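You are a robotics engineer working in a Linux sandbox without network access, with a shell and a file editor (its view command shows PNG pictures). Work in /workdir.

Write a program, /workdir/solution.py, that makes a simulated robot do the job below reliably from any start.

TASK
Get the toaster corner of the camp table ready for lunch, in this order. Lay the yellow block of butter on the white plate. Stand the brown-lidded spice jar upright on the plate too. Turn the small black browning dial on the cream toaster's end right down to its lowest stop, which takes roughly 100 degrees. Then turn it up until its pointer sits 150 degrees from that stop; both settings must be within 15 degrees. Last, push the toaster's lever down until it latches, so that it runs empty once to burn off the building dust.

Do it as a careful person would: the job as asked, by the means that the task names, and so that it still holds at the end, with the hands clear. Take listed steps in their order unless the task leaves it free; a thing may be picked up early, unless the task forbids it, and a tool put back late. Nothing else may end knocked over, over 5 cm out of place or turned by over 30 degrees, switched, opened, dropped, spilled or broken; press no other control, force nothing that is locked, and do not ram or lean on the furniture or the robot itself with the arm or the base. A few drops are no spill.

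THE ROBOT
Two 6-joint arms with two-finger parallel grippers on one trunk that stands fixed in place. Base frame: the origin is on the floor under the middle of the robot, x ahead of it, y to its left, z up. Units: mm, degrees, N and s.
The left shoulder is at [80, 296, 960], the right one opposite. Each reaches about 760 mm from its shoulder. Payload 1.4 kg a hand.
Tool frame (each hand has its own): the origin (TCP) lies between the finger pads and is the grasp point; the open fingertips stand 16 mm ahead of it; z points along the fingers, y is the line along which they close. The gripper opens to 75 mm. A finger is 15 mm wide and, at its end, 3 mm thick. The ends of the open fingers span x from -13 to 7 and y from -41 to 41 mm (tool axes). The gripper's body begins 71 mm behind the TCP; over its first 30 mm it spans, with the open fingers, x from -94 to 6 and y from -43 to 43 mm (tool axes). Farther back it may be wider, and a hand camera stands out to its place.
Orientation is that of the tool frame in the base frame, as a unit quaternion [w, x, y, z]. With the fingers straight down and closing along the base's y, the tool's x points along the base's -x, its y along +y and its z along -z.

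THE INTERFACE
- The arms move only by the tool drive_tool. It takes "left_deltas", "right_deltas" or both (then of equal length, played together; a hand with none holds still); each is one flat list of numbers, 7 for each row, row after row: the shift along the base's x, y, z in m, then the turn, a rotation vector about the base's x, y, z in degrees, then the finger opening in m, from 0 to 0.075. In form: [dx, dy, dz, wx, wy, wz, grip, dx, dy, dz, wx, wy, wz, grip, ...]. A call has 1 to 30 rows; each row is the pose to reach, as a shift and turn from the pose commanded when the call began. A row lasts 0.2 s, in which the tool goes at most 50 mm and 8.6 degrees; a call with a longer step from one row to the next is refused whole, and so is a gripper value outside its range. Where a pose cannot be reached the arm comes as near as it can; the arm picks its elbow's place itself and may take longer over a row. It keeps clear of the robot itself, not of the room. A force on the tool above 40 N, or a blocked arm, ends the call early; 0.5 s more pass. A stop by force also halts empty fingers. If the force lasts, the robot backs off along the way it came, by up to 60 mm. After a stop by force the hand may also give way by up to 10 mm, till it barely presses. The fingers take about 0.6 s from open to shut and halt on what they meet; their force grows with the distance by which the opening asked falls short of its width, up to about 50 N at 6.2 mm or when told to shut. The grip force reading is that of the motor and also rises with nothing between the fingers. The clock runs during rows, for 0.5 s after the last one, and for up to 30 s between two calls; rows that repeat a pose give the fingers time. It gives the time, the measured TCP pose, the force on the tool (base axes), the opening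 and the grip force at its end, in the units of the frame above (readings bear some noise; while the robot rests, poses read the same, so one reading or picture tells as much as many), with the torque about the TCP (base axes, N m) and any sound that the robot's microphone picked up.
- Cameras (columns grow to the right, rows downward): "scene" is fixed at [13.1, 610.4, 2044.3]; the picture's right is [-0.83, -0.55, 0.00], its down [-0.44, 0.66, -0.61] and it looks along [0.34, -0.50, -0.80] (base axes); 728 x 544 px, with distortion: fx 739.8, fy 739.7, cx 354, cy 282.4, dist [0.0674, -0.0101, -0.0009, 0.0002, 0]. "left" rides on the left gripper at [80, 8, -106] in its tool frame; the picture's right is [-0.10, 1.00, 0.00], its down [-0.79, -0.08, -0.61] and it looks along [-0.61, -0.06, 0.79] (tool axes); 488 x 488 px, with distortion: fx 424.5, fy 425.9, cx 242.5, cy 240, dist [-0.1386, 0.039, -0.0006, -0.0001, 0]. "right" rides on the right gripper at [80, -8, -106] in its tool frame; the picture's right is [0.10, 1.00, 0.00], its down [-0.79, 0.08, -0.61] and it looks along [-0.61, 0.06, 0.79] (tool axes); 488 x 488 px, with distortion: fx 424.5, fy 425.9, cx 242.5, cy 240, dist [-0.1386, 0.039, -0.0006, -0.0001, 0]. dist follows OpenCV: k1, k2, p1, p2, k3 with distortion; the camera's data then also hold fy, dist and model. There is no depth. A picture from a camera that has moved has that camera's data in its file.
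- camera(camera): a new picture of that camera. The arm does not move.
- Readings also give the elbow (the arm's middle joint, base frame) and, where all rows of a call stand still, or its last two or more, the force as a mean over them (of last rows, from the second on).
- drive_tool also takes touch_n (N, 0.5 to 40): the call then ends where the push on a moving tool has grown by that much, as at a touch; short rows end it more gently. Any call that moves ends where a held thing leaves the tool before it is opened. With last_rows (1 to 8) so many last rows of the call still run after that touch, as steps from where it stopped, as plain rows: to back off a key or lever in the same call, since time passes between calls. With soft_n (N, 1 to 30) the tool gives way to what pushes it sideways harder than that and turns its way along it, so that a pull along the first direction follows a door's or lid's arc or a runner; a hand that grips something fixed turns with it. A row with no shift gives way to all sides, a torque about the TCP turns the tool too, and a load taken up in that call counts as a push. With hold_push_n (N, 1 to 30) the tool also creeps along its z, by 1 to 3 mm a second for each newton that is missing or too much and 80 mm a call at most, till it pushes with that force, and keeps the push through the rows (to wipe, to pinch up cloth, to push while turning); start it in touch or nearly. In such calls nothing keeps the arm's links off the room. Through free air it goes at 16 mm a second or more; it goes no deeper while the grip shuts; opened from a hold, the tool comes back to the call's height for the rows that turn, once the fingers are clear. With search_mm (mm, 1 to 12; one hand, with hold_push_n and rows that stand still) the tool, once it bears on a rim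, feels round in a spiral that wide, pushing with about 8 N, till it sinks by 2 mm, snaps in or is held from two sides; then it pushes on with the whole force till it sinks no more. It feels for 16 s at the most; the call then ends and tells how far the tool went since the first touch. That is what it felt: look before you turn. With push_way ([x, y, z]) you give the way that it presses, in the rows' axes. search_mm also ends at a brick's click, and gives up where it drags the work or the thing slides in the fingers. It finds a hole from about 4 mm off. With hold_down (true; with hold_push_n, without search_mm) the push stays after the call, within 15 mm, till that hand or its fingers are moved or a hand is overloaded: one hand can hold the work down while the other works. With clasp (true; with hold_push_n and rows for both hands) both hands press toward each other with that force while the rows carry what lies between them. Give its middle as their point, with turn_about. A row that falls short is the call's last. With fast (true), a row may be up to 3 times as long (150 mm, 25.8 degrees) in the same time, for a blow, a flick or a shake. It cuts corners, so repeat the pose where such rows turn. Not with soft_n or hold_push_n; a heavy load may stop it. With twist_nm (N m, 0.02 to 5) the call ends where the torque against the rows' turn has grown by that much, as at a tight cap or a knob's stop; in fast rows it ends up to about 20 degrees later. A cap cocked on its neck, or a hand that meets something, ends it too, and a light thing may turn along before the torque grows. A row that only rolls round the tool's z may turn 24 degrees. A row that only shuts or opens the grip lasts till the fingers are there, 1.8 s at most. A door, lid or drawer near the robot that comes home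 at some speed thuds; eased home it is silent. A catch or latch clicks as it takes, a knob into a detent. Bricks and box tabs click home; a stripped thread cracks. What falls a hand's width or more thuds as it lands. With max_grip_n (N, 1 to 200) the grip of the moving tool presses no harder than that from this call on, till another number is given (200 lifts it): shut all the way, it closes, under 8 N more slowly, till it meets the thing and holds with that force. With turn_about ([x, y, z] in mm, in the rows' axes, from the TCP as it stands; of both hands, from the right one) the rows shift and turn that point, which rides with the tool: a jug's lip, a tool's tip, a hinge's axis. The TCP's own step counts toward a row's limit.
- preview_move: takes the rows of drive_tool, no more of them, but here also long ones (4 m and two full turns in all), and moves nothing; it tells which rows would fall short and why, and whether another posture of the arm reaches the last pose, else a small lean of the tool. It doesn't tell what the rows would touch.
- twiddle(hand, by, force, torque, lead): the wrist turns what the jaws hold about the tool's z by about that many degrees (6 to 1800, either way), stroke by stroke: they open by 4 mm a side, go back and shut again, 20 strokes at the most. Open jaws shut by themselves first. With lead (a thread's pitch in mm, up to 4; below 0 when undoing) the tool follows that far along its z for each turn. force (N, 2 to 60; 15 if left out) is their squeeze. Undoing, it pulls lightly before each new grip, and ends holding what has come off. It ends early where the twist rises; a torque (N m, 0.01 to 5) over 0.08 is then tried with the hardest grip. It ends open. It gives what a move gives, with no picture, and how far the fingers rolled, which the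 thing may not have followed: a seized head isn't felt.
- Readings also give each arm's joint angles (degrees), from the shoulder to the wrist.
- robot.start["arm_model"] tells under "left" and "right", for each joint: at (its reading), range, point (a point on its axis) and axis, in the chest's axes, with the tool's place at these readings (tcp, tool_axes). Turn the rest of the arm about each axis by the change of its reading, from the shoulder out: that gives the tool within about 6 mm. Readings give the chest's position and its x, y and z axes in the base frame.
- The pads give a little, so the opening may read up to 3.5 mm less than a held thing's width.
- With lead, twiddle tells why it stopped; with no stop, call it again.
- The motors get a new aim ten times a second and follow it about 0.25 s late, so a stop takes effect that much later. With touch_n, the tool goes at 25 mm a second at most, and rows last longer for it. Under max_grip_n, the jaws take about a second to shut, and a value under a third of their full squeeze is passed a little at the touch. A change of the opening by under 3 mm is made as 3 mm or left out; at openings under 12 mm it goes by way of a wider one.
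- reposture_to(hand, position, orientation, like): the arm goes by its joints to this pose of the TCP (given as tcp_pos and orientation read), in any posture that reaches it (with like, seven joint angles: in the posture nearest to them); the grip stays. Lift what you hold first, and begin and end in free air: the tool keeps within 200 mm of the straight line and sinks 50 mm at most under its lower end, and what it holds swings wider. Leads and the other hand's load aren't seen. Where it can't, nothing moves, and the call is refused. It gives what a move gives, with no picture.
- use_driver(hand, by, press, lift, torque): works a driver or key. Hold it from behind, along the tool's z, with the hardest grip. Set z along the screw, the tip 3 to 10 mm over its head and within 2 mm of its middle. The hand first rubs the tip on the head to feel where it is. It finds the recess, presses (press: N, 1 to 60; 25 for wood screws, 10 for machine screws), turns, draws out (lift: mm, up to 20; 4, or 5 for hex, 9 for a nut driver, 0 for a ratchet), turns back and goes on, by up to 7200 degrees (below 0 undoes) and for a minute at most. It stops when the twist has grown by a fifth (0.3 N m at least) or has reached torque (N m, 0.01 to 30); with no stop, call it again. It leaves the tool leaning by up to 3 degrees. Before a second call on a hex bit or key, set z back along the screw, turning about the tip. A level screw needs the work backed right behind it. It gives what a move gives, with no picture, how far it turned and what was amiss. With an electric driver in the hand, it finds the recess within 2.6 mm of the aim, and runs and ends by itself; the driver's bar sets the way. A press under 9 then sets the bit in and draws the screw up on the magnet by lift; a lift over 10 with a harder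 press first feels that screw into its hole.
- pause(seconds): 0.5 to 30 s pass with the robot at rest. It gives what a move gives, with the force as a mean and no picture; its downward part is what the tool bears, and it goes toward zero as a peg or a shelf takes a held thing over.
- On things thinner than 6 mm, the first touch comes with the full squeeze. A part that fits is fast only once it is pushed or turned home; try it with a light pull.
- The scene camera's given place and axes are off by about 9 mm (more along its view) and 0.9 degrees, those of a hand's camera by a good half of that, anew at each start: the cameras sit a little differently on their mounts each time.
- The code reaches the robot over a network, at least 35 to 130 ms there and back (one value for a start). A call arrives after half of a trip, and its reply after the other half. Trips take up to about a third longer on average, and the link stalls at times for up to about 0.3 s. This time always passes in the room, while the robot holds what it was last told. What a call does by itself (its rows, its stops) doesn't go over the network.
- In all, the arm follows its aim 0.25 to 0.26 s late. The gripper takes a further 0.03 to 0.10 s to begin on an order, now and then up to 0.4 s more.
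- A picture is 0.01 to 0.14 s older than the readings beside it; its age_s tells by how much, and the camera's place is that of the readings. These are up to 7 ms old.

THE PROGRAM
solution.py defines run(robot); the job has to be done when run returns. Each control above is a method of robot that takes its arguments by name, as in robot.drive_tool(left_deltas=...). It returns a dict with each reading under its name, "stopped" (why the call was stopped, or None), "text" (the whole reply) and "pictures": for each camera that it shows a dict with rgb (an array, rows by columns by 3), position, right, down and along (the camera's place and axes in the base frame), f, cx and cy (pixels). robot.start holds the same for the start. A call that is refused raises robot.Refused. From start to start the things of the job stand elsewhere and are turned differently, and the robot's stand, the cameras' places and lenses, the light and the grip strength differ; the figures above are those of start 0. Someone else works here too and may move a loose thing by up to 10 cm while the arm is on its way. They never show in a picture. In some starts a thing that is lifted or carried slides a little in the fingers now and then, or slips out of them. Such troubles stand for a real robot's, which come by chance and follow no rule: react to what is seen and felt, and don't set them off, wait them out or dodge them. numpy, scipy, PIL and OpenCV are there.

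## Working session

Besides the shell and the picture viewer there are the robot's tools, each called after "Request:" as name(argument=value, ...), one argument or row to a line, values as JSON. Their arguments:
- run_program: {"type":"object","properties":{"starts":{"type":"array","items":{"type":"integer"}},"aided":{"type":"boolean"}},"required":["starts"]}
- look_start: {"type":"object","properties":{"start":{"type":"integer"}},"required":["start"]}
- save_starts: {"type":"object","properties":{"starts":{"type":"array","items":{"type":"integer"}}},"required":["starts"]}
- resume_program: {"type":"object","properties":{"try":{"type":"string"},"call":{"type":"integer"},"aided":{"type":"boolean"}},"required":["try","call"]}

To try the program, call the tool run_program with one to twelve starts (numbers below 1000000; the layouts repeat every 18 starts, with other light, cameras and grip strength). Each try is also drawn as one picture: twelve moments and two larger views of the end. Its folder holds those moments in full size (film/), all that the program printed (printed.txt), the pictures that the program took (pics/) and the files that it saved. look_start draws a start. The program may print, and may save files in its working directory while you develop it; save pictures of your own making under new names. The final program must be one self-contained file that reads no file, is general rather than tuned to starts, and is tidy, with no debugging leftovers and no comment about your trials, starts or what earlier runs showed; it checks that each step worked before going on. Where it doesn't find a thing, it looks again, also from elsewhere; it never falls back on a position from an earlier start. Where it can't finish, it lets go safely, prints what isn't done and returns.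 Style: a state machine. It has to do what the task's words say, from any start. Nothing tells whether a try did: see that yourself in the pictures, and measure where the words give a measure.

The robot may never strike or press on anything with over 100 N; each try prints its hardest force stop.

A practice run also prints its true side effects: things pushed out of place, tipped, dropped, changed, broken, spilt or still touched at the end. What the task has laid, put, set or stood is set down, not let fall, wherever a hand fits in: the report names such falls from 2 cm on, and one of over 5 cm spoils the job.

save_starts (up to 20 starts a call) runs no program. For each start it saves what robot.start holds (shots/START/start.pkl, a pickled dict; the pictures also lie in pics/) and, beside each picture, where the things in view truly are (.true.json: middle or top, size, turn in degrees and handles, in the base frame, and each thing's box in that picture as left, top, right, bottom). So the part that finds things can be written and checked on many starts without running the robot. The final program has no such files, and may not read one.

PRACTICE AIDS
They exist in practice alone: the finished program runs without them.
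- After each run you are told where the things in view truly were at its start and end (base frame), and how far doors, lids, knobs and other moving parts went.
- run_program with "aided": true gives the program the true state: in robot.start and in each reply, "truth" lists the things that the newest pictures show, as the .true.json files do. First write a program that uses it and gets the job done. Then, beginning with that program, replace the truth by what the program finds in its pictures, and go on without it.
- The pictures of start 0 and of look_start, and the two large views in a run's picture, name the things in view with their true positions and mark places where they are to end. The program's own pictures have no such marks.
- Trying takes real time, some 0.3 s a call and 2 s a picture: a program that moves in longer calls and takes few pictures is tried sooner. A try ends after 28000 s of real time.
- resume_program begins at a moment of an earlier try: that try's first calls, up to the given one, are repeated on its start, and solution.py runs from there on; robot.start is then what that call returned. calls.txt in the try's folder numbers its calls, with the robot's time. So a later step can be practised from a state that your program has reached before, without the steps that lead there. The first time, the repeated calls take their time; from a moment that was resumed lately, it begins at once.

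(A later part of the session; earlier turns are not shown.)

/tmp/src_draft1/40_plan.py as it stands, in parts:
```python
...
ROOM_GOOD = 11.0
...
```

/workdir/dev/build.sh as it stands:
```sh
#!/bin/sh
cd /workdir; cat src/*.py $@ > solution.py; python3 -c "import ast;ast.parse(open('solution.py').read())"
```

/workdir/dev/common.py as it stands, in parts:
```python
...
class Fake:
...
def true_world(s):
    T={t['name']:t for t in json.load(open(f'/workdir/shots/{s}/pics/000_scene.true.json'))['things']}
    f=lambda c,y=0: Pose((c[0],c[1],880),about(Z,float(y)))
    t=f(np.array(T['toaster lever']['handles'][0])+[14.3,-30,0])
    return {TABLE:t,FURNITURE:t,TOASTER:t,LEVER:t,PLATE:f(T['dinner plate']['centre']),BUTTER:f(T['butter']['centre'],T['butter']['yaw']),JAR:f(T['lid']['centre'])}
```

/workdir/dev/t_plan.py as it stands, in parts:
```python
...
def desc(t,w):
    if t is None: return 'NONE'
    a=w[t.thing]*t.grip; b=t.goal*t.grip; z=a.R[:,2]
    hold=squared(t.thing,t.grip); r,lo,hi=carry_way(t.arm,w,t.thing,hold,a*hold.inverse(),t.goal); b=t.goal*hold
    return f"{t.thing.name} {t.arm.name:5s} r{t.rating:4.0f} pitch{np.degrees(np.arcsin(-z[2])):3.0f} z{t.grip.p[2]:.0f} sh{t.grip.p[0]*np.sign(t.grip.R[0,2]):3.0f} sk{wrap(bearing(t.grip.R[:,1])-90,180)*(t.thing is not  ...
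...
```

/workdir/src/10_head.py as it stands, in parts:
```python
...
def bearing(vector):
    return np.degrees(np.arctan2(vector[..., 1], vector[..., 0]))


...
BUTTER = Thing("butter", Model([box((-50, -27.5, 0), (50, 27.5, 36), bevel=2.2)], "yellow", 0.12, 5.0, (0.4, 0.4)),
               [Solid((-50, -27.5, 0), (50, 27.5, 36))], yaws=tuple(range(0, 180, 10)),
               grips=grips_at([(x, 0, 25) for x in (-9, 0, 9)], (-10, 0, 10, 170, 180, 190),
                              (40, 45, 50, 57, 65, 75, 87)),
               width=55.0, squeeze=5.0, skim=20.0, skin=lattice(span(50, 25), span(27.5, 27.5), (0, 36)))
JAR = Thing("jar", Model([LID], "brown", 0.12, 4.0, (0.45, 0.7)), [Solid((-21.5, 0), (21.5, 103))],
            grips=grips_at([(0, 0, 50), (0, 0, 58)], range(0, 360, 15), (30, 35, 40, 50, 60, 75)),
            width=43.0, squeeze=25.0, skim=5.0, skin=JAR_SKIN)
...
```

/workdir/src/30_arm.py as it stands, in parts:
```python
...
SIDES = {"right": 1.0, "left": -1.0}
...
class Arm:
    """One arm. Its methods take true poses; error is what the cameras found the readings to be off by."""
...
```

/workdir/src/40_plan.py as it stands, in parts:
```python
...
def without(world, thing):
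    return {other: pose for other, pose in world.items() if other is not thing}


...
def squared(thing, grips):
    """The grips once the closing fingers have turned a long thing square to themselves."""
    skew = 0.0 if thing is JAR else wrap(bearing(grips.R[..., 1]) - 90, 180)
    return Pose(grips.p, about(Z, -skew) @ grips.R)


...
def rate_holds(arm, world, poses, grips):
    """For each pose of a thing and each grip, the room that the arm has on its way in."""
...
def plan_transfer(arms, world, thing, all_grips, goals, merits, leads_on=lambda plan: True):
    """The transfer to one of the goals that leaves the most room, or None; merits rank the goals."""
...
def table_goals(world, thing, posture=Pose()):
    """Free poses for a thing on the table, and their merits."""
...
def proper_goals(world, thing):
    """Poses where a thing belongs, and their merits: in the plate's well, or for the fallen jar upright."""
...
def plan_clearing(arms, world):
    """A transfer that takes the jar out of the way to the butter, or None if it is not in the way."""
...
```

```bash
cd /workdir; cat src/50_job.py
```

```text
# ---------------------------------------------------------------------------- the job

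DIAL_TO_STOP, DIAL_SETTING = 100.0, 150.0
DIAL_SQUEEZE = 10.0
LEVER_DOUBLING = 60.0   # the lever pushes back twice as hard this far down as at the top
FELT_LAG = (52.0, 8.0)  # the most that the hand is left to trail its aim at rest, in mm and degrees
MOST_TROUBLES = 7       # in a row, before the job is given up
MOST_STATES = 150


class Step(Enum):
    BUTTER = "butter laid on the plate"
    JAR = "spice jar stood on the plate"
    DIAL_DOWN = "dial turned down to its stop"
    DIAL_UP = "dial turned up by 150 degrees"
    LEVER = "lever latched"


class State(Enum):
    PARK = auto()
    ORIENT = auto()
    SURVEY = auto()
    PICK = auto()
    CARRY = auto()
    REPLAN = auto()
    SET_DOWN = auto()
    REACH_DIAL = auto()
    DIAL_DOWN = auto()
    DIAL_UP = auto()
    REACH_LEVER = auto()
    PRESS_LEVER = auto()
    CHECK_LEVER = auto()
    RECOVER = auto()
    GIVE_UP = auto()
    END = auto()


class Job:
    """The state machine. Each state is a method that does one step, checks it and names the next state."""

    def __init__(self, robot):
        self.robot = robot
        self.arms = [Arm(robot, name) for name in SIDES]
        self.arm = self.arms[0]     # the arm at work
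        self.world = {}             # the pose of each thing found
        self.scene_excess = 0.0     # how much too high the scene camera's given place is
        self.todo = list(Step)
        self.troubles = 0
        self.after_parking = State.ORIENT
        self.transfer = None
        self.holding = False
        self.strokes = None         # the hand's tilt and its range of swings at the dial
        self.stalls = 0             # strokes in a row that the dial did not follow
        self.dial_start = None      # the pointer's angle as it was found
        self.dial_stop = None       # and at the lowest stop
        self.push = None            # the hand's pose on top of the lever
        self.pushes = 0

    def run(self):
        state = State.PARK
        for _ in range(MOST_STATES):
            try:
                state = getattr(self, state.name.lower())()
            except (Trouble, self.robot.Refused) as trouble:
                print(f"{state.name}: {trouble}")
                self.troubles += 1
                state = State.RECOVER if self.troubles < MOST_TROUBLES else State.GIVE_UP
            if state is State.END:
                return
        self.give_up()

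    def done(self, step):
        if step in self.todo:
            self.todo.remove(step)
            self.troubles = 0
            print("done:", step.value)

    # ------------------------------------------------------------------------ looking

    def scene(self):
        picture = self.robot.camera(camera="scene")["pictures"]["scene"]
        view = View(picture, camera_of(picture).shifted(-self.scene_excess * Z))
        for arm in self.arms:
            view.hide(arm.bodies())
        return view

    def views(self):
        """The scene camera's view and then, for as long as more are asked for, the raised hands' views."""
        yield self.scene()
        for arm, heading in product(self.arms, (40, 10)):
            arm.follow(arm.joint_line(arm.joints, np.r_[heading, LOOKOUT[1:]]))
            view = arm.view()
            arm.follow(arm.joint_line(arm.joints, PARKED))
            yield view

    def standing(self, view, thing, seen):
        """The pose of a thing that was seen, set on the table or into the plate."""
        pose = view.slid_to(TABLE_Z, thing.model, seen)
        if thing.grips and norm((pose.p - self.world[PLATE].p)[:2]) < 125:
            return view.slid_to(TABLE_Z + WELL_HEIGHT, thing.model, seen)
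        return pose

    def note(self, thing, pose):
        self.world[thing] = pose
        if thing is TOASTER:
            self.world[LEVER] = pose

    def find(self, *things):
        """Looks for the things, in this order and from one place after another, until all are found."""
        missing = list(things)
        for view in self.views():
            for thing in things:
                if thing in missing and (PLATE not in missing or not thing.grips):
                    seen = view.find_on_table(thing, (30, 30, 10, 0.7, 0.7, 15))
                    if seen is not None:
                        self.note(thing, self.standing(view, thing, seen))
                        missing.remove(thing)
                if thing is JAR and thing not in missing:
                    view.hide([self.world[JAR](JAR.skin)])
            if not missing:
                return
        raise Trouble(f"the {missing[0].name} is nowhere in sight")

    def sees_change(self):
        """Looks, with a thing in hand, whether any of the others has been moved."""
        view, held, changed = self.scene(), self.transfer.thing, False
        view.hide([(self.arm.pose * self.transfer.grip.inverse())(1.2 * held.skin)])
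        for thing in (PLATE, JAR, BUTTER):
            if thing is not held and thing in self.world:
                seen = view.find_near(thing.model, self.world[thing], 110, (30, 30, 10, 0.7, 0.7, 15))
                pose = seen and self.standing(view, thing, seen)
                if pose and norm(pose.p - self.world[thing].p) > 12:
                    self.world[thing], changed = pose, True
        return changed

    def sight(self, thing, model, reach, leeway, yaws=(0,), tolerance=18.0):
        """Corrects the working arm's pose by a look at a thing. One that is far from its place has been moved."""
        view, expected = self.arm.view(), self.world[thing]
        seen = view.find_near(model, expected, reach, leeway, yaws)
        if seen is None:
            raise Trouble(f"the {thing.name} is not in sight where it was")
        off = norm(seen([model.middle]) - expected([model.middle]))
        if off > tolerance + 6 * self.troubles:
            raise Trouble(f"the {thing.name} is {off:.0f} mm from where it was")
        self.arm.correct(seen, expected)
        return view, seen

    def approach(self, arm, pose):
        """Puts an arm to work and brings its open hand to a pose."""
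        self.arm, arm.opening = arm, WIDE
        arm.travel(arm.solve(pose)[0], self.world)

    # ------------------------------------------------------------------------ getting one's bearings

    def park(self):
        """Draws both hands back from the table, clear of the things and out of the scene camera's way."""
        for arm in self.arms:
            if not self.world:
                arm.follow(arm.joint_line(arm.joints, np.r_[arm.joints[0], PARKED[1:]], PARKED))
            elif abs(arm.joints - PARKED).max() > 6:
                arm.travel(PARKED, self.world)
        return self.after_parking

    def orient(self):
        """Finds the toaster, which marks the furniture too, and ties each arm to it by a look at its end."""
        seen = self.scene().find_on_table(TOASTER, (30, 30, 40, 0.7, 0.7, 5))
        if seen is not None:
            self.scene_excess += seen.p[2] - TABLE_Z
        self.find(TOASTER)
        toaster = self.world[TABLE] = self.world[FURNITURE] = self.world[TOASTER]
        for arm in self.arms:
            shoulder = shoulder_of(arm.side)
            heading = bearing(toaster.p - shoulder)
            arm.error[:2] = self.arm.error[:2]
            self.approach(arm, Pose(shoulder + about(Z, heading) @ (370, 0, 120), pointing(heading, 62)))
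            self.sight(TOASTER, TOASTER_END, 70, (40, 40, 20, 3, 3, 3), tolerance=90.0)
            arm.travel(PARKED, self.world)
        self.after_parking = State.SURVEY
        return State.SURVEY

    def survey(self):
        """Sees where everything is, and so what is to be done next."""
        self.find(TOASTER, PLATE, JAR, BUTTER)
        for thing, step in (BUTTER, Step.BUTTER), (JAR, Step.JAR):
            if not self.is_served(thing):
                self.todo = [other for other in Step if other in self.todo or other is step]
                self.transfer = plan_next(self.arms, self.world, thing)
                if self.transfer is None:
                    raise Trouble(f"neither arm can take the {thing.name} to the plate")
                return State.PICK
            self.done(step)
        return State.REACH_DIAL if Step.DIAL_UP in self.todo else State.REACH_LEVER

    def is_served(self, thing):
        """Whether it is in the plate's well; the butter has to leave room for the jar."""
        if norm((self.world[thing].p - self.world[PLATE].p)[:2]) > WELL_RADIUS - 15:
            return False
        return thing is JAR or self.is_served(JAR) or roomiest_spot(self.world)[1] > JAR.width / 2 + 5

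    # ------------------------------------------------------------------------ the butter and the jar

    def pick(self):
        """Closes in on the thing by sight, grips it and lifts it."""
        arm, thing, grip = self.transfer.arm, self.transfer.thing, self.transfer.grip
        hand = self.world[thing] * grip
        leeway = (20, 20, 12, 2, 2, 6) if thing is BUTTER else (20, 20, 12, 0.3, 0.3, 0.1)
        self.approach(arm, hand.backed(HOVER))
        self.sight(thing, thing.model, 45, leeway, (-8, 0, 8) if thing is BUTTER else (0,))
        arm.settle(hand.backed(HOVER - 10), within=5.0)
        arm.settle(hand.backed(30), within=3.5, pace=10.0)
        self.sight(thing, thing.model, 12, leeway, tolerance=12.0)
        arm.settle(hand, pace=10.0)
        arm.set_fingers(0.0, thing.squeeze)
        if abs(arm.gap - thing.width) > 7:
            raise Trouble(f"the {thing.name} is not gripped: the fingers are {arm.gap:.0f} mm apart")
        self.holding, self.transfer.grip = True, squared(thing, grip).shifted((arm.pose.p - hand.p) * Z)
        arm.glide(arm.pose.shifted(thing.skim * Z), pace=2.0)
        self.check_hold()
        return State.REPLAN if self.sees_change() else State.CARRY

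    def check_hold(self):
        if self.arm.gap < EMPTY_GAP:
            raise Trouble(f"the {self.transfer.thing.name} has slipped out of the fingers")

    def carry(self):
        """Carries the thing to just above its goal, keeping it low so that a slip does little harm."""
        arm, thing, grip, goal = self.arm, self.transfer.thing, self.transfer.grip, self.transfer.goal
        _, low, high = carry_way(arm, self.world, thing, grip, arm.pose * grip.inverse(), goal)
        if len(low.p) > 1:
            arm.glide(*low[1:] * grip)
            self.check_hold()
            if self.sees_change():
                return State.REPLAN
        gap = arm.gap
        arm.settle(high[0] * grip, within=4.0, pace=10.0, most_lag=np.inf)
        self.check_hold()
        if arm.gap < gap - 2.5:
            print(f"the {thing.name} has slid in the fingers and is taken anew")
            self.transfer.goal = raised(thing, high[0], 0.0)
            return State.SET_DOWN
        arm.glide(*high[1:] * grip, goal.shifted(min(thing.skim + 10, 20) * Z) * grip)
        self.check_hold()
        return State.REPLAN if self.sees_change() else State.SET_DOWN

    def replan(self):
        """Finds a new goal for the thing in hand: on the plate or else on the table."""
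        thing, grip = self.transfer.thing, self.transfer.grip
        world = {**self.world, thing: raised(thing, self.arm.pose * grip.inverse(), CARRY_HEIGHT)}
        for goals in (proper_goals, table_goals):
            plan = plan_transfer([self.arm], world, thing, grip[None], *goals(world, thing))
            if plan is not None:
                self.transfer = plan
                return State.CARRY
        raise Trouble(f"there is no place for the {thing.name}")

    def set_down(self):
        """Lowers the thing until it stands, lets go and backs off."""
        arm, hand = self.arm, self.transfer.goal * self.transfer.grip
        self.lower(hand)
        self.world[self.transfer.thing] = self.transfer.goal
        arm.set_fingers(WIDE)
        self.holding = False
        arm.glide(arm.pose.backed(30).shifted(4 * Z), hand.backed(HOVER), pace=10.0)
        return State.PARK

    def lower(self, over):
        """Lowers the hand through a pose until what it holds stops sinking."""
        heights = [self.arm.pose.p[2]]
        for _ in range(30):
            self.arm.glide(over.shifted((heights[-1] - 7.5 - over.p[2]) * Z), pace=4.0)
            self.check_hold()
            heights.append(self.arm.pose.p[2])
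            if len(heights) > 2 and heights[-3] - heights[-1] < 4.5:
                return
        raise Trouble("the held thing meets no ground")

    # ------------------------------------------------------------------------ the dial

    def reach_dial(self):
        """Brings the open fingers before the dial."""
        plan = plan_strokes(self.arms, self.world)
        if plan is None:
            raise Trouble("neither arm reaches the dial")
        arm, tilt, low, high = plan
        self.strokes, self.stalls = (tilt, low, high), 0
        hand = dial_hold(self.world[TOASTER], tilt, (low + high) / 2)
        self.approach(arm, hand.backed(HOVER))
        self.sight(TOASTER, PANEL, 35, (20, 20, 12, 2, 2, 2), tolerance=25.0)
        arm.opening = DIAL_OPENING
        arm.settle(hand.backed(25), pace=10.0)
        return State.DIAL_DOWN if Step.DIAL_DOWN in self.todo else State.DIAL_UP

    def dial_down(self):
        """Turns the dial down, stroke by stroke, until its pointer no longer follows the hand."""
        pointer = self.read_dial()
        if self.dial_start is None:
            self.dial_start = pointer
        for _ in range(16):
            left = DIAL_TO_STOP + wrap(pointer - self.dial_start)
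            pointer = self.stroke(-max(left + 5, 14))
            if self.stalls >= (1 if left < 15 else 3):
                self.dial_stop, self.stalls = pointer, 0
                self.done(Step.DIAL_DOWN)
                return State.DIAL_UP
        raise Trouble("the dial does not come to its stop")

    def dial_up(self):
        """Turns the dial up until its pointer is at the setting."""
        pointer = self.read_dial()
        for _ in range(18):
            wanted = wrap(self.dial_stop + DIAL_SETTING - pointer)
            if abs(wanted) < 5:
                self.arm.back_off(HOVER)
                self.done(Step.DIAL_UP)
                return State.PARK
            pointer = self.stroke(wanted + 2 * np.sign(wanted))
        raise Trouble("the dial does not come to its setting")

    def read_dial(self):
        view, seen = self.sight(TOASTER, PANEL, 12, (8, 8, 8, 1.5, 1, 1), tolerance=14.0)
        pointer = view.pointer(seen)
        if pointer is None:
            raise Trouble("the dial's pointer is not in sight")
        return pointer

    def stroke(self, wanted):
        """Grips the dial, harder after a stall, turns it by up to this much, lets go and reads the pointer."""
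        arm, toaster = self.arm, self.world[TOASTER]
        tilt, low, high = self.strokes
        made = np.clip(wanted, low - high, high - low)
        start, end = (low + high - made) / 2, (low + high + made) / 2
        swing = bearing((toaster.R.T @ arm.pose.R)[1:, 1])
        arm.glide(*dial_hold(toaster, tilt, np.linspace(swing, start, 5)[1:]).shifted(-5 * toaster.R[:, 0]))
        before = self.read_dial()
        arm.settle(dial_hold(toaster, tilt, start), within=1.7)
        arm.set_fingers(0.0, DIAL_SQUEEZE * min(1 + self.stalls, 3))
        if abs(arm.gap - DIAL_WIDTH) > 5:
            raise Trouble(f"the dial is not gripped: the fingers are {arm.gap:.0f} mm apart")
        arm.glide(*dial_hold(toaster, tilt, np.linspace(start, end, 7)[1:]))
        arm.set_fingers(DIAL_OPENING)
        after = self.read_dial()
        self.stalls = self.stalls + 1 if wrap(after - before) / made < 0.3 else 0
        return after

    # ------------------------------------------------------------------------ the lever

    def reach_lever(self):
        """Brings the shut fingertips over the lever's knob."""
        plan = plan_push(self.arms, self.world)
        if plan is None:
            raise Trouble("neither arm reaches the lever")
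        arm, look, self.push = plan
        self.approach(arm, look)
        self.sight(TOASTER, TOASTER_END, 35, (20, 20, 12, 2, 2, 2), tolerance=25.0)
        arm.opening = 0.0
        arm.settle(self.push.shifted(12 * Z).backed(30), within=4.0, max_grip_n=200)
        arm.settle(self.push.shifted(10 * Z), within=2.5, pace=8.0)
        return State.PRESS_LEVER

    def press_lever(self):
        """Feels how hard the lever pushes back, then takes it down in one stroke that allows for the joints' give."""
        arm, hand = self.arm, self.push
        self.after_parking = State.CHECK_LEVER
        free, depth = arm.strain, -10.0
        for _ in range(14):
            arm.glide(hand.shifted(-(depth + 12) * Z), pace=6.0)
            depth, load = hand.p[2] - arm.pose.p[2], arm.strain - free
            if depth > 30 or (norm(arm.lag.reshape(2, 3), axis=1) > FELT_LAG).any():
                break
        down, up = np.linspace(depth, LEVER_TRAVEL, 15)[1:], np.linspace(LEVER_TRAVEL, 38, 9)[1:]
        loads = (LEVER_DOUBLING + down) / (LEVER_DOUBLING + max(depth, 0)) * 1.2 ** self.pushes
        loads = np.r_[loads, loads[-1] * np.r_[np.linspace(1.05, 1.3, 6), 1.3, 1.3, np.linspace(1.1, 0, 8)]]
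        depths = np.r_[down, np.full(8, LEVER_TRAVEL), up]
        self.pushes += 1
        arm.follow(arm.solve(hand.shifted(-np.outer(depths, Z)))[0], more_strain=np.outer(loads - 1, load))
        arm.glide(hand.shifted(8 * Z))
        arm.back_off(HOVER)
        arm.opening = WIDE
        return State.PARK

    def check_lever(self):
        """Sees, with the hands clear, whether the lever has stayed down."""
        for view in self.views():
            up, down = (view.find_near(LEVER.model, self.world[LEVER].shifted(-depth * Z), 12, (8, 8, 4, 0.3, 0.3, 0.3))
                        for depth in (0, LEVER_TRAVEL))
            if down and not up:
                self.done(Step.LEVER)
                return State.END
            if up and not down:
                self.after_parking = State.SURVEY
                raise Trouble("the lever has come up again")
        raise Trouble("the lever is nowhere in sight")

    # ------------------------------------------------------------------------ when something goes wrong

    def recover(self):
        """Finds a place for what is still held; otherwise lets go, backs off and starts afresh."""
        self.holding = self.holding and self.arm.gap > EMPTY_GAP
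        if self.holding:
            return State.REPLAN
        self.arm.set_fingers(WIDE)
        self.arm.back_off(HOVER)
        return State.PARK

    def give_up(self):
        """Sets down what is held, takes the hands clear and tells what is left."""
        with suppress(Trouble, self.robot.Refused):
            if self.holding:
                self.lower(self.arm.pose)
        self.holding = False
        with suppress(Trouble, self.robot.Refused):
            self.recover()
            self.park()
        print("not done:", "; ".join(step.value for step in self.todo))
        return State.END


def run(robot):
    Job(robot).run()
```

```bash
cd /workdir; for f in dev/rec.py dev/x_drop.py dev/t_all.py dev/t_plan.py dev/common.py dev/n.sh dev/tr.sh dev/overlay.py dev/ed.py; do echo "== $f"; cat $f; done
```

```text
== dev/rec.py


# ======================================================================= practice recorder
import pickle, time, traceback
np.set_printoptions(precision=1, suppress=True, linewidth=200)
LOG, NOTES = [], []
def note(*a): NOTES.append(f"[{len(LOG)}] " + " ".join(str(x) for x in a))
class Rec:
    def __init__(s, robot):
        s._r = robot; s.start = robot.start; s.Refused = robot.Refused
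        if "left" not in (s.start.get("pictures") or {}) or "left_opening" not in s.start:
            s.start = dict(robot.pause(seconds=0.5)); s.start["pictures"] = {h: robot.camera(camera=h)["pictures"][h] for h in SIDES}
    def __getattr__(s, name):
        f = getattr(s._r, name)
        def call(**kw):
            r = f(**kw); LOG.append(dict(call=name, kw=kw, reply=r)); return r
        return call
def _wrap(cls, name, after=None, before=None):
    f = getattr(cls, name)
    def g(self, *a, **k):
        pre = before(self, *a, **k) if before else None
        try: r = f(self, *a, **k)
        except Trouble as t:
            note("TROUBLE in", name, t); raise
        if after: after(self, r, pre, *a, **k)
        return r
    setattr(cls, name, g)
def _follow(s, r, pre, path, *a, **k):
    q = np.atleast_2d(path)[-1]; off = forward(s.side, q).step_to(s.read); h = s.name; R = s.reply
    LOG[-1].update(arm=h, want=q, aim=s.aim, slack=s.slack, error=s.error.copy())
    snd = [l for l in R["text"].split("\n") if "sound" in l.lower() or "click" in l.lower() or "thud" in l.lower()]
    note(f" {h[0]} t{R['time']:.0f} n{len(np.atleast_2d(path))} at", s.pose.p.round(), "off", off, "dq", q - pre, "strain", s.strain, "F", np.round(R[h + "_wrist_force"]), "gap", s.gap, R[h + "_finger_force"], *snd)
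_wrap(Arm, "follow", _follow, lambda s, *a, **k: s.joints)
def _view(s, r, pre):
    LOG[-1].update(arm=s.name, camera=(r.camera.p, r.camera.R), gap=s.gap)
    if pre is None and s.mount is not None: note("  mount", s.name, s.given_mount.step_to(s.mount))
_wrap(Arm, "view", _view, lambda s: s.mount)
_wrap(Arm, "correct", lambda s, r, pre, *a: note("  correct", s.name, "by", s.error - pre, "error", s.error), lambda s, *a: s.error.copy())
def _locate(s, r, pre, model, *a, **k):
    if LOG: LOG[-1].setdefault("fits", []).append((model.parts, model.colour, model.contrast, r and (r.p, r.R), (s.camera.p, s.camera.R), s.hidden)); LOG[-1]['white'] = s.white
    note("  locate", model.colour, len(model.parts), r and (r.p.round(1), round(float(r.yaw), 1), np.round(s.match(model, r), 2).tolist()))
_wrap(View, "locate", _locate)
_wrap(View, "pointer", lambda s, r, pre, *a: note("  pointer", r))
for _s in State:
    if hasattr(Job, _s.name.lower()): _wrap(Job, _s.name.lower(), before=lambda s, n=_s.name: note("==", n, *(() if n != "PICK" else (s.transfer.thing.name, s.transfer.arm.name, round(s.transfer.rating), "goal", s.transfer.goal.p))))
def _held(arm, tag):
    arm.view(); LOG[-1].update(held=tag, hand=(arm.pose.p, arm.pose.R), grip=(JOB.transfer.grip.p, JOB.transfer.grip.R), thing=JOB.transfer.thing.name)
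    T = LOG[-1]["reply"].get("truth") or []
    if isinstance(T, dict): T = T.get("things") or sum((v if isinstance(v, list) else v.get("things", []) for v in T.values()), [])
    for t in T:
        if t["name"] == {"butter": "butter", "jar": "lid"}[JOB.transfer.thing.name]:
            note("  HELD", tag, t["name"], "centre-tcp", np.array(t["centre"]) - arm.pose.p, "tilt", t["tilt"], "foot", t["foot_top_z"], "box", t.get("box"), "gap", arm.gap)
_wrap(Job, 'set_down', before=lambda s: _held(s.arm, "carried"))
_wrap(Job, 'carry', before=lambda s: _held(s.arm, "lifted"))
_wrap(Job, 'lower', lambda s, *a, **k: _held(s.arm, "lowered"))
_wrap(Arm, 'set_fingers', lambda s, r, pre, opening, squeeze=200, **k: opening == 0 and squeeze in (BUTTER.squeeze, JAR.squeeze) and _held(s, "gripped"))
def run(robot):
    global JOB
    job = JOB = Job(Rec(robot))
    try: globals().get("experiment", Job.run)(job)
    except Exception: print(traceback.format_exc()); note(traceback.format_exc())
    finally:
        open("notes.txt", "w").write("\n".join(NOTES) + "\n"); pickle.dump(LOG, open("log.pkl", "wb"))
== dev/x_drop.py


def truth_of(reply, name):
    return next((t for t in reply.get("truth") or [] if t["name"] == name), None)
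def experiment(job):
    job.park(); job.orient(); job.find(TOASTER, PLATE, JAR, BUTTER)
    goal = job.world[FURNITURE] * Pose((-130, -150, 0))
    goals = Pose(goal.p, about(Z, np.arange(0, 360, 15)))
    job.transfer = plan_transfer(job.arms, job.world, JAR, JAR.grips, goals, np.zeros(24))
    job.pick(); job.carry(); arm = job.arm; hand = job.transfer.goal * job.transfer.grip
    for h, tilt in ((15, 0), (15, 4), (25, 0), (25, 4), (33, 0), (33, -4), (33, 4), (40, 0), (40, 4), (40, -4), (48, 2), (48, 8), (48, 15)):
        up = (job.transfer.goal * job.transfer.grip).shifted(h * Z); up = Pose(up.p, about(up.R[:, 1], tilt) @ up.R)
        arm.glide(up, pace=6.0); arm.settle(up, within=2.0)
        a = truth_of(job.robot.camera(camera="scene"), "spice jar") or truth_of(job.robot.camera(camera=arm.name), "spice jar")
        arm.set_fingers(50.0); job.robot.pause(seconds=1.0)
        b = truth_of(job.robot.camera(camera=arm.name), "spice jar") or truth_of(job.robot.camera(camera="scene"), "spice jar")
        print(h, tilt, "before", a and (a["centre"], a["tilt"], a["foot_top_z"][0]), "after", b and (b["centre"], b["tilt"]))
        arm.set_fingers(WIDE)
        if b is None or b["tilt"] > 10: break
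        job.transfer.goal = job.transfer.goal.shifted(np.r_[np.array(b["centre"][:2]) - a["centre"][:2], 0] * 0.5)
        hand = job.transfer.goal * job.transfer.grip
        arm.glide(hand, pace=6.0); arm.settle(hand); arm.set_fingers(0.0, 24.9)
    arm.back_off(HOVER); job.park(); job.scene()
== dev/t_all.py
exec(open('/workdir/dev/t_plan.py').read().split("if __name__")[0])
for s in map(int,sys.argv[1:]):
    w=true_world(s); arms=[Arm(Fake(s),h) for h in SIDES]
    for th in (BUTTER,JAR):
        for k in range(4):
            t0=time.time(); t=plan_next(arms,w,th); print(s,desc(t,w),round(time.time()-t0,1),flush=True)
            if t is None: break
            w[t.thing]=t.goal
            if t.goal.p[2]>885 and t.thing is th: break
    p=plan_strokes(arms,w); a,tilt,lo,hi=p; H=dial_hold(w[TOASTER],tilt,np.array([lo,hi]))
    u=plan_push(arms,w)
    print(s,'    dial',w[TOASTER].p[:2],a.name,tilt,lo,hi,'spare',a.solve(H)[1],'room',a.room(a.solve(H)[0],w,42,False),'|',u and (u[0].name,round(bearing(u[2].R[:,2])),round(np.degrees(np.arcsin(-u[2].R[2,2]))),float(u[0].solve(u[2])[1].round()),float(u[0].solve(u[1])[1].round())),flush=True)
== dev/t_plan.py
exec(open('/workdir/dev/common.py').read())
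def desc(t,w):
    if t is None: return 'NONE'
    a=w[t.thing]*t.grip; b=t.goal*t.grip; z=a.R[:,2]
    hold=squared(t.thing,t.grip); r,lo,hi=carry_way(t.arm,w,t.thing,hold,a*hold.inverse(),t.goal); b=t.goal*hold
    return f"{t.thing.name} {t.arm.name:5s} r{t.rating:4.0f} pitch{np.degrees(np.arcsin(-z[2])):3.0f} z{t.grip.p[2]:.0f} sh{t.grip.p[0]*np.sign(t.grip.R[0,2]):3.0f} sk{wrap(bearing(t.grip.R[:,1])-90,180)*(t.thing is not JAR):3.0f} head{bearing(a.R[:,1])-90:5.0f}->{bearing(b.R[:,1])-90:5.0f} sp{t.arm.solve(a)[1]:4.0f},{t.arm.solve(b)[1]:4.0f} at{(t.goal.p-w[PLATE].p)[:2] if norm(t.goal.p-w[PLATE].p)<100 else ('TABLE',t.goal.p[:2])} way{r:3.0f} low{len(lo.p)} high{len(hi.p)} h{hi[0](t.thing.skin)[:,2].min()-880:.0f} gate{hi.p[0,0]-w[TABLE].p[0]+275:.0f}"
if __name__=='__main__':
  for s in range(18):
    w=true_world(s); arms=[Arm(Fake(s),h) for h in SIDES]
    for th in (BUTTER,JAR):
        for k in range(3):
            t0=time.time(); t=plan_next(arms,w,th); print(s,desc(t,w),round(time.time()-t0,1))
            if t is None: break
            w[th]=t.goal
            if t.goal.p[2]>885: break
== dev/common.py
import sys,pickle,json,time,glob
exec(''.join(open(f).read() for f in sorted(glob.glob('/workdir/src/*.py')) if f.split('/')[-1][:2]<=__import__('os').environ.get('UPTO','99')))
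np.set_printoptions(precision=1,suppress=True,linewidth=220)
class Fake:
    def __init__(s,n): s.start=pickle.load(open(f'/workdir/shots/{n}/start.pkl','rb'))
    class Refused(Exception): pass
def true_world(s):
    T={t['name']:t for t in json.load(open(f'/workdir/shots/{s}/pics/000_scene.true.json'))['things']}
    f=lambda c,y=0: Pose((c[0],c[1],880),about(Z,float(y)))
    t=f(np.array(T['toaster lever']['handles'][0])+[14.3,-30,0])
    return {TABLE:t,FURNITURE:t,TOASTER:t,LEVER:t,PLATE:f(T['dinner plate']['centre']),BUTTER:f(T['butter']['centre'],T['butter']['yaw']),JAR:f(T['lid']['centre'])}
== dev/n.sh
#!/bin/sh
# n.sh RUN FROM TO : compact notes by line numbers
sed -n "${2:-1},${3:-999}p" /workdir/runs/$1/notes.txt | sed 's/dq \[[^]]*\]//; s/array//g; s/  */ /g' | cut -c1-170
== dev/tr.sh
#!/bin/sh
# tr.sh RUN BEFORE AFTER [N]: notes around the first N troubles
grep -m ${4:-20} -B${2:-8} -A${3:-2} -E "TROUBLE in (pick|carry|replan|set_down|reach|dial|press|check|survey|orient|park|recover)" /workdir/runs/$1/notes.txt | sed 's/dq \[[^]]*\]//; s/array//g; s/  */ /g' | cut -c1-170
== dev/overlay.py
exec(open('/workdir/dev/common.py').read())
# overlay.py RUN OUT calls... : pictures with the fitted outlines
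L=pickle.load(open(sys.argv[1]+'/log.pkl','rb')); tiles=[]
for i in map(int,sys.argv[3:]):
    e=L[i-1]; pic=list(e['reply']['pictures'].values())[0]; S=2 if pic['rgb'].shape[1]<600 else 2
    im=cv2.resize(np.ascontiguousarray(pic['rgb']).astype(np.uint8),None,fx=S,fy=S,interpolation=cv2.INTER_CUBIC)
    for parts,col,con,pose,cam,hid in e.get('fits',[]):
        v=View(pic,Pose(*cam),e.get('white')); v.hidden=hid
        for c in cv2.findContours(cv2.resize(hid,None,fx=S,fy=S),cv2.RETR_LIST,cv2.CHAIN_APPROX_SIMPLE)[0]: cv2.polylines(im,[c],True,(0,0,255),1)
        if pose:
            m=Model(parts,col,con,3); P=Pose(*pose); pts,n,d=v.edges(m,P,3.0)
            for q,dd in zip(v.project(P(pts)),d): cv2.circle(im,tuple(((q+0.5)*S).astype(int)),1,(0,255,0) if abs(dd)<1.5 else (255,0,0),-1)
    cv2.putText(im,str(i),(5,25),0,0.9,(255,0,255),2); tiles.append(im)
h=max(t.shape[0] for t in tiles); w=max(t.shape[1] for t in tiles); n=min(len(tiles),int(__import__('os').environ.get('COLS',2)))
M=np.zeros((h*((len(tiles)+n-1)//n),w*n,3),np.uint8)
for k,t in enumerate(tiles): M[k//n*h:k//n*h+t.shape[0],k%n*w:k%n*w+t.shape[1]]=t
f=min(1,1500/M.shape[1]); cv2.imwrite(sys.argv[2],cv2.resize(M,None,fx=f,fy=f,interpolation=cv2.INTER_AREA)[...,::-1])
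== dev/ed.py
def edit(p,*pairs):
    p='/workdir/'+p; s=open(p).read()
    for a,b in pairs:
        assert s.count(a)==1,(p,a,s.count(a))
        s=s.replace(a,b)
    open(p,'w').write(s)
```

```bash
cd /workdir; sed -i 's/{"butter": "butter", "jar": "lid"}/{"butter": "butter", "jar": "lid", "fallen jar": "lid"}/' dev/rec.py; dev/build.sh dev/rec.py; cat > /tmp/t1.py <<'E'
exec(open('/workdir/dev/t_plan.py').read().split("if __name__")[0])
s=1
w=true_world(s); arms=[Arm(Fake(s),h) for h in SIDES]
for k,v in w.items(): print(k.name,v.p,v.yaw)
th=BUTTER
print('clearing',desc(plan_clearing(arms,w),w))
goals,merits=proper_goals(w,th)
print('direct',desc(plan_transfer(arms,w,th,th.grips,goals,merits),w))
for a in arms:
    r=rate_holds(a,w,w[th],th.grips); print(a.name,'pick max',r.max(),(r>0).sum(), 'without jar',rate_holds(a,without(w,JAR),w[th],th.grips).max())
    for g in np.argsort(-r)[:6]:
        G=th.grips[g]; print('   ',G.p,round(float(bearing(G.R[:,1])-90)),round(np.degrees(np.arcsin(-G.R[2,2]))),r[g].round(1))
spots,near=table_goals(w,th)
t0=time.time(); p=plan_transfer(arms,w,th,th.grips,spots,near); print('any table',desc(p,w),time.time()-t0)
E
python3 /tmp/t1.py
```

```text
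table [666.3 -30.  880. ] 0.0
furniture [666.3 -30.  880. ] 0.0
toaster [666.3 -30.  880. ] 0.0
lever [666.3 -30.  880. ] 0.0
plate [498. 170. 880.] 0.0
butter [546. -80. 880.] -129.0
jar [ 443. -101.  880.] 0.0
clearing NONE
direct NONE
right pick max 18.72092771433537 16 without jar 20.858334573890346
    [-9.  0. 25.] -190 57 18.7
    [ 0.  0. 25.] -190 65 18.5
    [ 9.  0. 25.] -190 65 17.6
    [-9.  0. 25.] -190 65 16.9
    [ 0.  0. 25.] -180 65 16.0
    [ 0.  0. 25.] -190 57 11.0
left pick max -86.02298142458324 0 without jar -86.02298142458324
    [-9.  0. 25.] -190 40 -86.0
    [-9.  0. 25.] -190 45 -88.0
    [ 0.  0. 25.] -190 40 -88.5
    [ 0.  0. 25.] -190 45 -90.1
    [-9.  0. 25.] -190 50 -90.4
    [ 9.  0. 25.] -190 40 -91.0
any table butter right r  19 pitch 65 z25 sh -0 sk-10 head   41->   60 sp  27,  52 at('TABLE', array([ 531.3, -170. ])) way 19 low5 high1 h20 gate140 0.4245471954345703
```

View /workdir/shots/1/pics/000_scene.png

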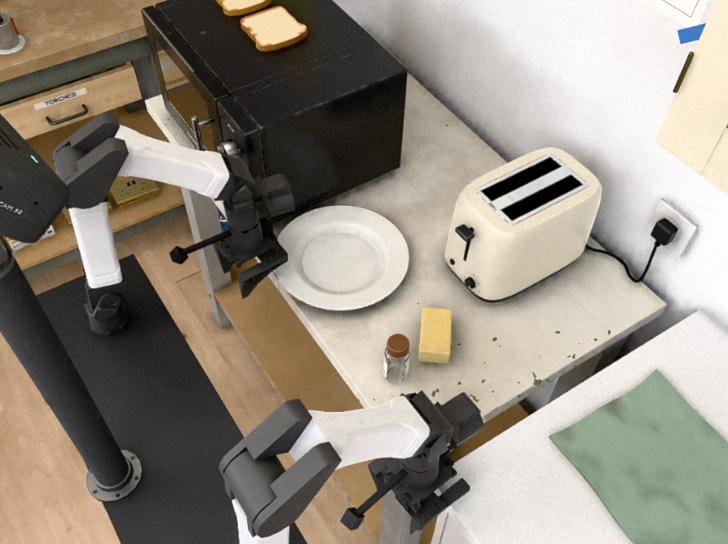

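```bash
cd /workdir; cat > /tmp/t1.py <<'E'
exec(open('/workdir/dev/t_plan.py').read().split("if __name__")[0])
s=1
world=w=true_world(s); arms=[Arm(Fake(s),h) for h in SIDES]
thing=th=BUTTER
goals,merits=proper_goals(w,th)
rest, grips = without(world, thing), thing.grips
t0=time.time()
spots, nearness = table_goals(world, thing)
places = np.array([rate_holds(arm, rest, goals, squared(thing, grips)) for arm in arms])
print(places.max((1,2)), len(spots.p))
onw = np.array([np.minimum(rate_holds(arm, rest, spots, grips), place.max(0)).max(1) for arm, place in zip(arms, places)])
onward=onw.max(0)
good, open_goals = onward > ROOM_GOOD, places.max((0, 2)) > ROOM_GOOD
print(time.time()-t0, good.sum(), open_goals.sum())
def leads_on(plan):
    t0=time.time()
    w2={**world, thing: plan.goal}
    second = plan_transfer(arms, w2, thing, grips, goals[open_goals], merits[open_goals])
    print(desc(plan,w),'\n     ->',desc(second,w2),time.time()-t0)
    return second is not None and second.rating > ROOM_GOOD
plan_transfer(arms, world, thing, grips, spots[good], (0.7 * onward + nearness)[good], leads_on)
E
python3 /tmp/t1.py
```

```text
[17.6 20.6] 190
3.145704507827759 94 52
butter right r  19 pitch 65 z25 sh -0 sk-10 head   41->   40 sp  27,  65 at('TABLE', array([ 531.3, -170. ])) way 19 low5 high1 h20 gate140 
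     -> butter right r   6 pitch 45 z25 sh -9 sk  0 head   40->   50 sp 149,  19 at[-21.4  18. ] way  2 low3 high17 h42 gate154 1.0866515636444092
butter right r  19 pitch 65 z25 sh -0 sk-10 head   41->   40 sp  27,  24 at('TABLE', array([ 576.3, -170. ])) way 16 low5 high1 h20 gate185 
     -> butter right r   7 pitch 45 z25 sh -9 sk  0 head   40->   50 sp 107,  19 at[-21.4  18. ] way  3 low3 high15 h42 gate162 1.0254120826721191
butter right r  19 pitch 65 z25 sh -0 sk-10 head   41->   20 sp  27,  30 at('TABLE', array([ 576.3, -170. ])) way 19 low7 high1 h20 gate185 
     -> butter right r   9 pitch 45 z25 sh -9 sk  0 head   20->   50 sp 123,  19 at[-21.4  18. ] way  5 low2 high16 h42 gate173 0.9528782367706299
butter right r  18 pitch 65 z25 sh -0 sk-10 head   41->   20 sp  27,  70 at('TABLE', array([ 531.3, -170. ])) way 19 low7 high1 h20 gate140 
     -> butter right r   2 pitch 45 z25 sh -0 sk  0 head   20->   60 sp 155,  12 at[-24.2  14. ] way -2 low1 high17 h42 gate140 1.1472914218902588
butter right r   1 pitch 57 z25 sh  9 sk-10 head   41->    0 sp  52,  29 at('TABLE', array([531.3, -20. ])) way -3 low2 high10 h42 gate152 
     -> butter left  r  14 pitch 57 z25 sh -0 sk-10 head  -10->    0 sp  21, 134 at[ 0. 28.] way 10 low2 high16 h42 gate121 0.9235749244689941
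butter right r  19 pitch 65 z25 sh -0 sk-10 head   41->   60 sp  27,  52 at('TABLE', array([ 531.3, -170. ])) way 19 low5 high1 h20 gate140 
     -> butter right r   2 pitch 45 z25 sh -0 sk-10 head   50->   60 sp 129,  12 at[-24.2  14. ] way -2 low7 high13 h42 gate180 0.9556620121002197
butter right r  19 pitch 65 z25 sh -0 sk-10 head   41->    0 sp  27,  28 at('TABLE', array([ 576.3, -170. ])) way 19 low11 high1 h20 gate185 
     -> butter right r   3 pitch 45 z25 sh -0 sk  0 head   -0->   60 sp 111,  12 at[-24.2  14. ] way -1 low3 high15 h42 gate161 0.9374399185180664
butter right r  18 pitch 57 z25 sh  9 sk-10 head   41->   60 sp  52,  22 at('TABLE', array([ 576.3, -120. ])) way 14 low4 high2 h20 gate177 
     -> butter right r   9 pitch 45 z25 sh -9 sk  0 head   60->   50 sp  71,  19 at[-21.4  18. ] way  5 low5 high11 h42 gate181 0.8651554584503174
butter right r  19 pitch 57 z25 sh  9 sk-10 head   41->   40 sp  52,  37 at('TABLE', array([ 576.3, -120. ])) way 25 low5 high1 h20 gate185 
     -> butter right r   7 pitch 45 z25 sh -9 sk  0 head   40->   50 sp 100,  19 at[-21.4  18. ] way  3 low2 high16 h42 gate168 0.8679640293121338
butter right r  19 pitch 65 z25 sh -0 sk-10 head   41->   20 sp  27,  79 at('TABLE', array([ 531.3, -220. ])) way 19 low7 high1 h20 gate140 
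     -> butter right r   2 pitch 45 z25 sh -0 sk  0 head   20->   60 sp 163,  12 at[-24.2  14. ] way -2 low7 high13 h42 gate180 1.0813894271850586
butter right r  19 pitch 65 z25 sh -0 sk-10 head   41->   20 sp  27, 119 at('TABLE', array([ 486.3, -220. ])) way 18 low9 high1 h20 gate95 
     -> NONE 1.2870583534240723
butter right r  19 pitch 65 z25 sh -0 sk-10 head   41->   20 sp  27,  38 at('TABLE', array([ 576.3, -220. ])) way 19 low7 high1 h20 gate185 
     -> butter right r   8 pitch 45 z25 sh -9 sk  0 head   20->   40 sp 130,  20 at[ 18.  -21.4] way  4 low4 high14 h42 gate157 1.1874055862426758
butter right r  19 pitch 65 z25 sh -0 sk-10 head   41->   20 sp  27, 158 at('TABLE', array([ 441.3, -220. ])) way 18 low9 high1 h20 gate50 
     -> NONE 1.3733971118927002
butter right r  19 pitch 65 z25 sh -0 sk-10 head   41->    0 sp  27,  79 at('TABLE', array([ 531.3, -220. ])) way 19 low11 high1 h20 gate140 
     -> butter right r  11 pitch 45 z25 sh -9 sk  0 head   -0->   40 sp 171,  20 at[ 18.  -21.4] way  7 low3 high15 h42 gate138 1.0995430946350098
butter right r  19 pitch 65 z25 sh -0 sk-10 head   41->    0 sp  27, 119 at('TABLE', array([ 486.3, -220. ])) way 18 low11 high1 h20 gate95 
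     -> NONE 1.463327407836914
butter right r  19 pitch 65 z25 sh -0 sk-10 head   41->    0 sp  27,  39 at('TABLE', array([ 576.3, -220. ])) way 19 low11 high1 h20 gate185 
     -> butter right r   2 pitch 45 z25 sh -0 sk  0 head   -0->   60 sp 123,  12 at[-24.2  14. ] way -2 low5 high15 h42 gate162 1.1589384078979492
butter right r  19 pitch 65 z25 sh -0 sk-10 head   41->    0 sp  27, 158 at('TABLE', array([ 441.3, -220. ])) way 18 low11 high1 h20 gate50 
     -> NONE 1.4155464172363281
butter right r  19 pitch 65 z25 sh -0 sk-10 head   41->  -20 sp  27,  72 at('TABLE', array([ 531.3, -220. ])) way 19 low15 high1 h20 gate140 
     -> butter right r   3 pitch 45 z25 sh -0 sk  0 head  -20->   60 sp 146,  12 at[-24.2  14. ] way -1 low3 high17 h42 gate134 1.1023790836334229
butter right r  19 pitch 65 z25 sh -0 sk-10 head   41->  -20 sp  27, 111 at('TABLE', array([ 486.3, -220. ])) way 18 low15 high1 h20 gate95 
     -> butter right r   4 pitch 40 z25 sh -9 sk  0 head  -20->   30 sp 164,  20 at[-14.   24.2] way -0 low1 high21 h42 gate95 1.3961207866668701
butter right r  19 pitch 65 z25 sh -0 sk-10 head   41->  -20 sp  27,  32 at('TABLE', array([ 576.3, -220. ])) way 19 low15 high1 h20 gate185 
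     -> butter right r   7 pitch 45 z25 sh -9 sk  0 head  -20->   70 sp 113,  18 at[-26.3   9.6] way  3 low4 high17 h42 gate169 1.0846679210662842
butter right r  13 pitch 65 z25 sh -0 sk  0 head   51->   20 sp  23,  17 at('TABLE', array([ 576.3, -120. ])) way  9 low6 high4 h20 gate174 
     -> butter right r   1 pitch 45 z25 sh -0 sk-10 head   10->   60 sp 100,  12 at[-24.2  14. ] way -3 low1 high15 h42 gate185 0.9707469940185547
butter right r  19 pitch 65 z25 sh -0 sk-10 head   41->  -20 sp  27, 147 at('TABLE', array([ 441.3, -220. ])) way 18 low15 high1 h20 gate50 
     -> NONE 3.1167964935302734
butter right r  19 pitch 65 z25 sh -0 sk-10 head   41->  -40 sp  27, 123 at('TABLE', array([ 441.3, -220. ])) way 18 low19 high1 h20 gate50 
     -> butter left  r   4 pitch 45 z25 sh -9 sk  0 head  -40->  -50 sp  13, 180 at[-21.4 -18. ] way -0 low6 high16 h42 gate-11 3.50502347946167
butter right r  11 pitch 57 z25 sh -0 sk-10 head   41->   60 sp  59,  15 at('TABLE', array([576.3, -70. ])) way  8 low4 high2 h20 gate177 
     -> butter right r   9 pitch 45 z25 sh -9 sk  0 head   60->   50 sp  62,  19 at[-21.4  18. ] way  5 low3 high11 h42 gate182 0.7878830432891846
butter right r  19 pitch 57 z25 sh  9 sk-10 head   41->   60 sp  52,  29 at('TABLE', array([ 576.3, -170. ])) way 21 low5 high1 h20 gate185 
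     -> butter right r   3 pitch 45 z25 sh -0 sk-10 head   50->   60 sp  87,  12 at[-24.2  14. ] way -1 low7 high11 h42 gate179 0.7657959461212158
butter right r  16 pitch 65 z25 sh -0 sk  0 head   51->   40 sp  23, 150 at('TABLE', array([ 441.3, -220. ])) way 14 low9 high1 h20 gate50 
     -> NONE 1.304649829864502
butter right r   9 pitch 65 z25 sh -0 sk  0 head   51->  -20 sp  23,  26 at('TABLE', array([486.3, -20. ])) way  7 low4 high14 h42 gate144 
     -> butter left  r  11 pitch 50 z25 sh -0 sk  0 head  -20->  -20 sp  88, 157 at[ 9.6 26.3] way 22 low1 high11 h42 gate95 0.4033851623535156
butter right r  11 pitch 57 z25 sh -0 sk-10 head   41->   40 sp  59,  30 at('TABLE', array([576.3, -70. ])) way 22 low3 high1 h20 gate185 
     -> NONE 0.8130598068237305
butter right r  10 pitch 57 z25 sh -0 sk-10 head   41->   80 sp  59,  42 at('TABLE', array([ 531.3, -120. ])) way 13 low3 high7 h20 gate151 
     -> butter right r   3 pitch 45 z25 sh -0 sk  0 head   80->   60 sp  65,  12 at[-24.2  14. ] way -1 low5 high11 h42 gate149 0.9595253467559814
butter right r   5 pitch 50 z25 sh  9 sk-10 head   41->    0 sp  81,  21 at('TABLE', array([576.3, -20. ])) way  2 low1 high13 h42 gate154 
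     -> butter left  r  13 pitch 45 z25 sh -0 sk  0 head   -0->   -0 sp  23, 184 at[ 0. 28.] way 14 low2 high12 h42 gate164 0.4461686611175537
```

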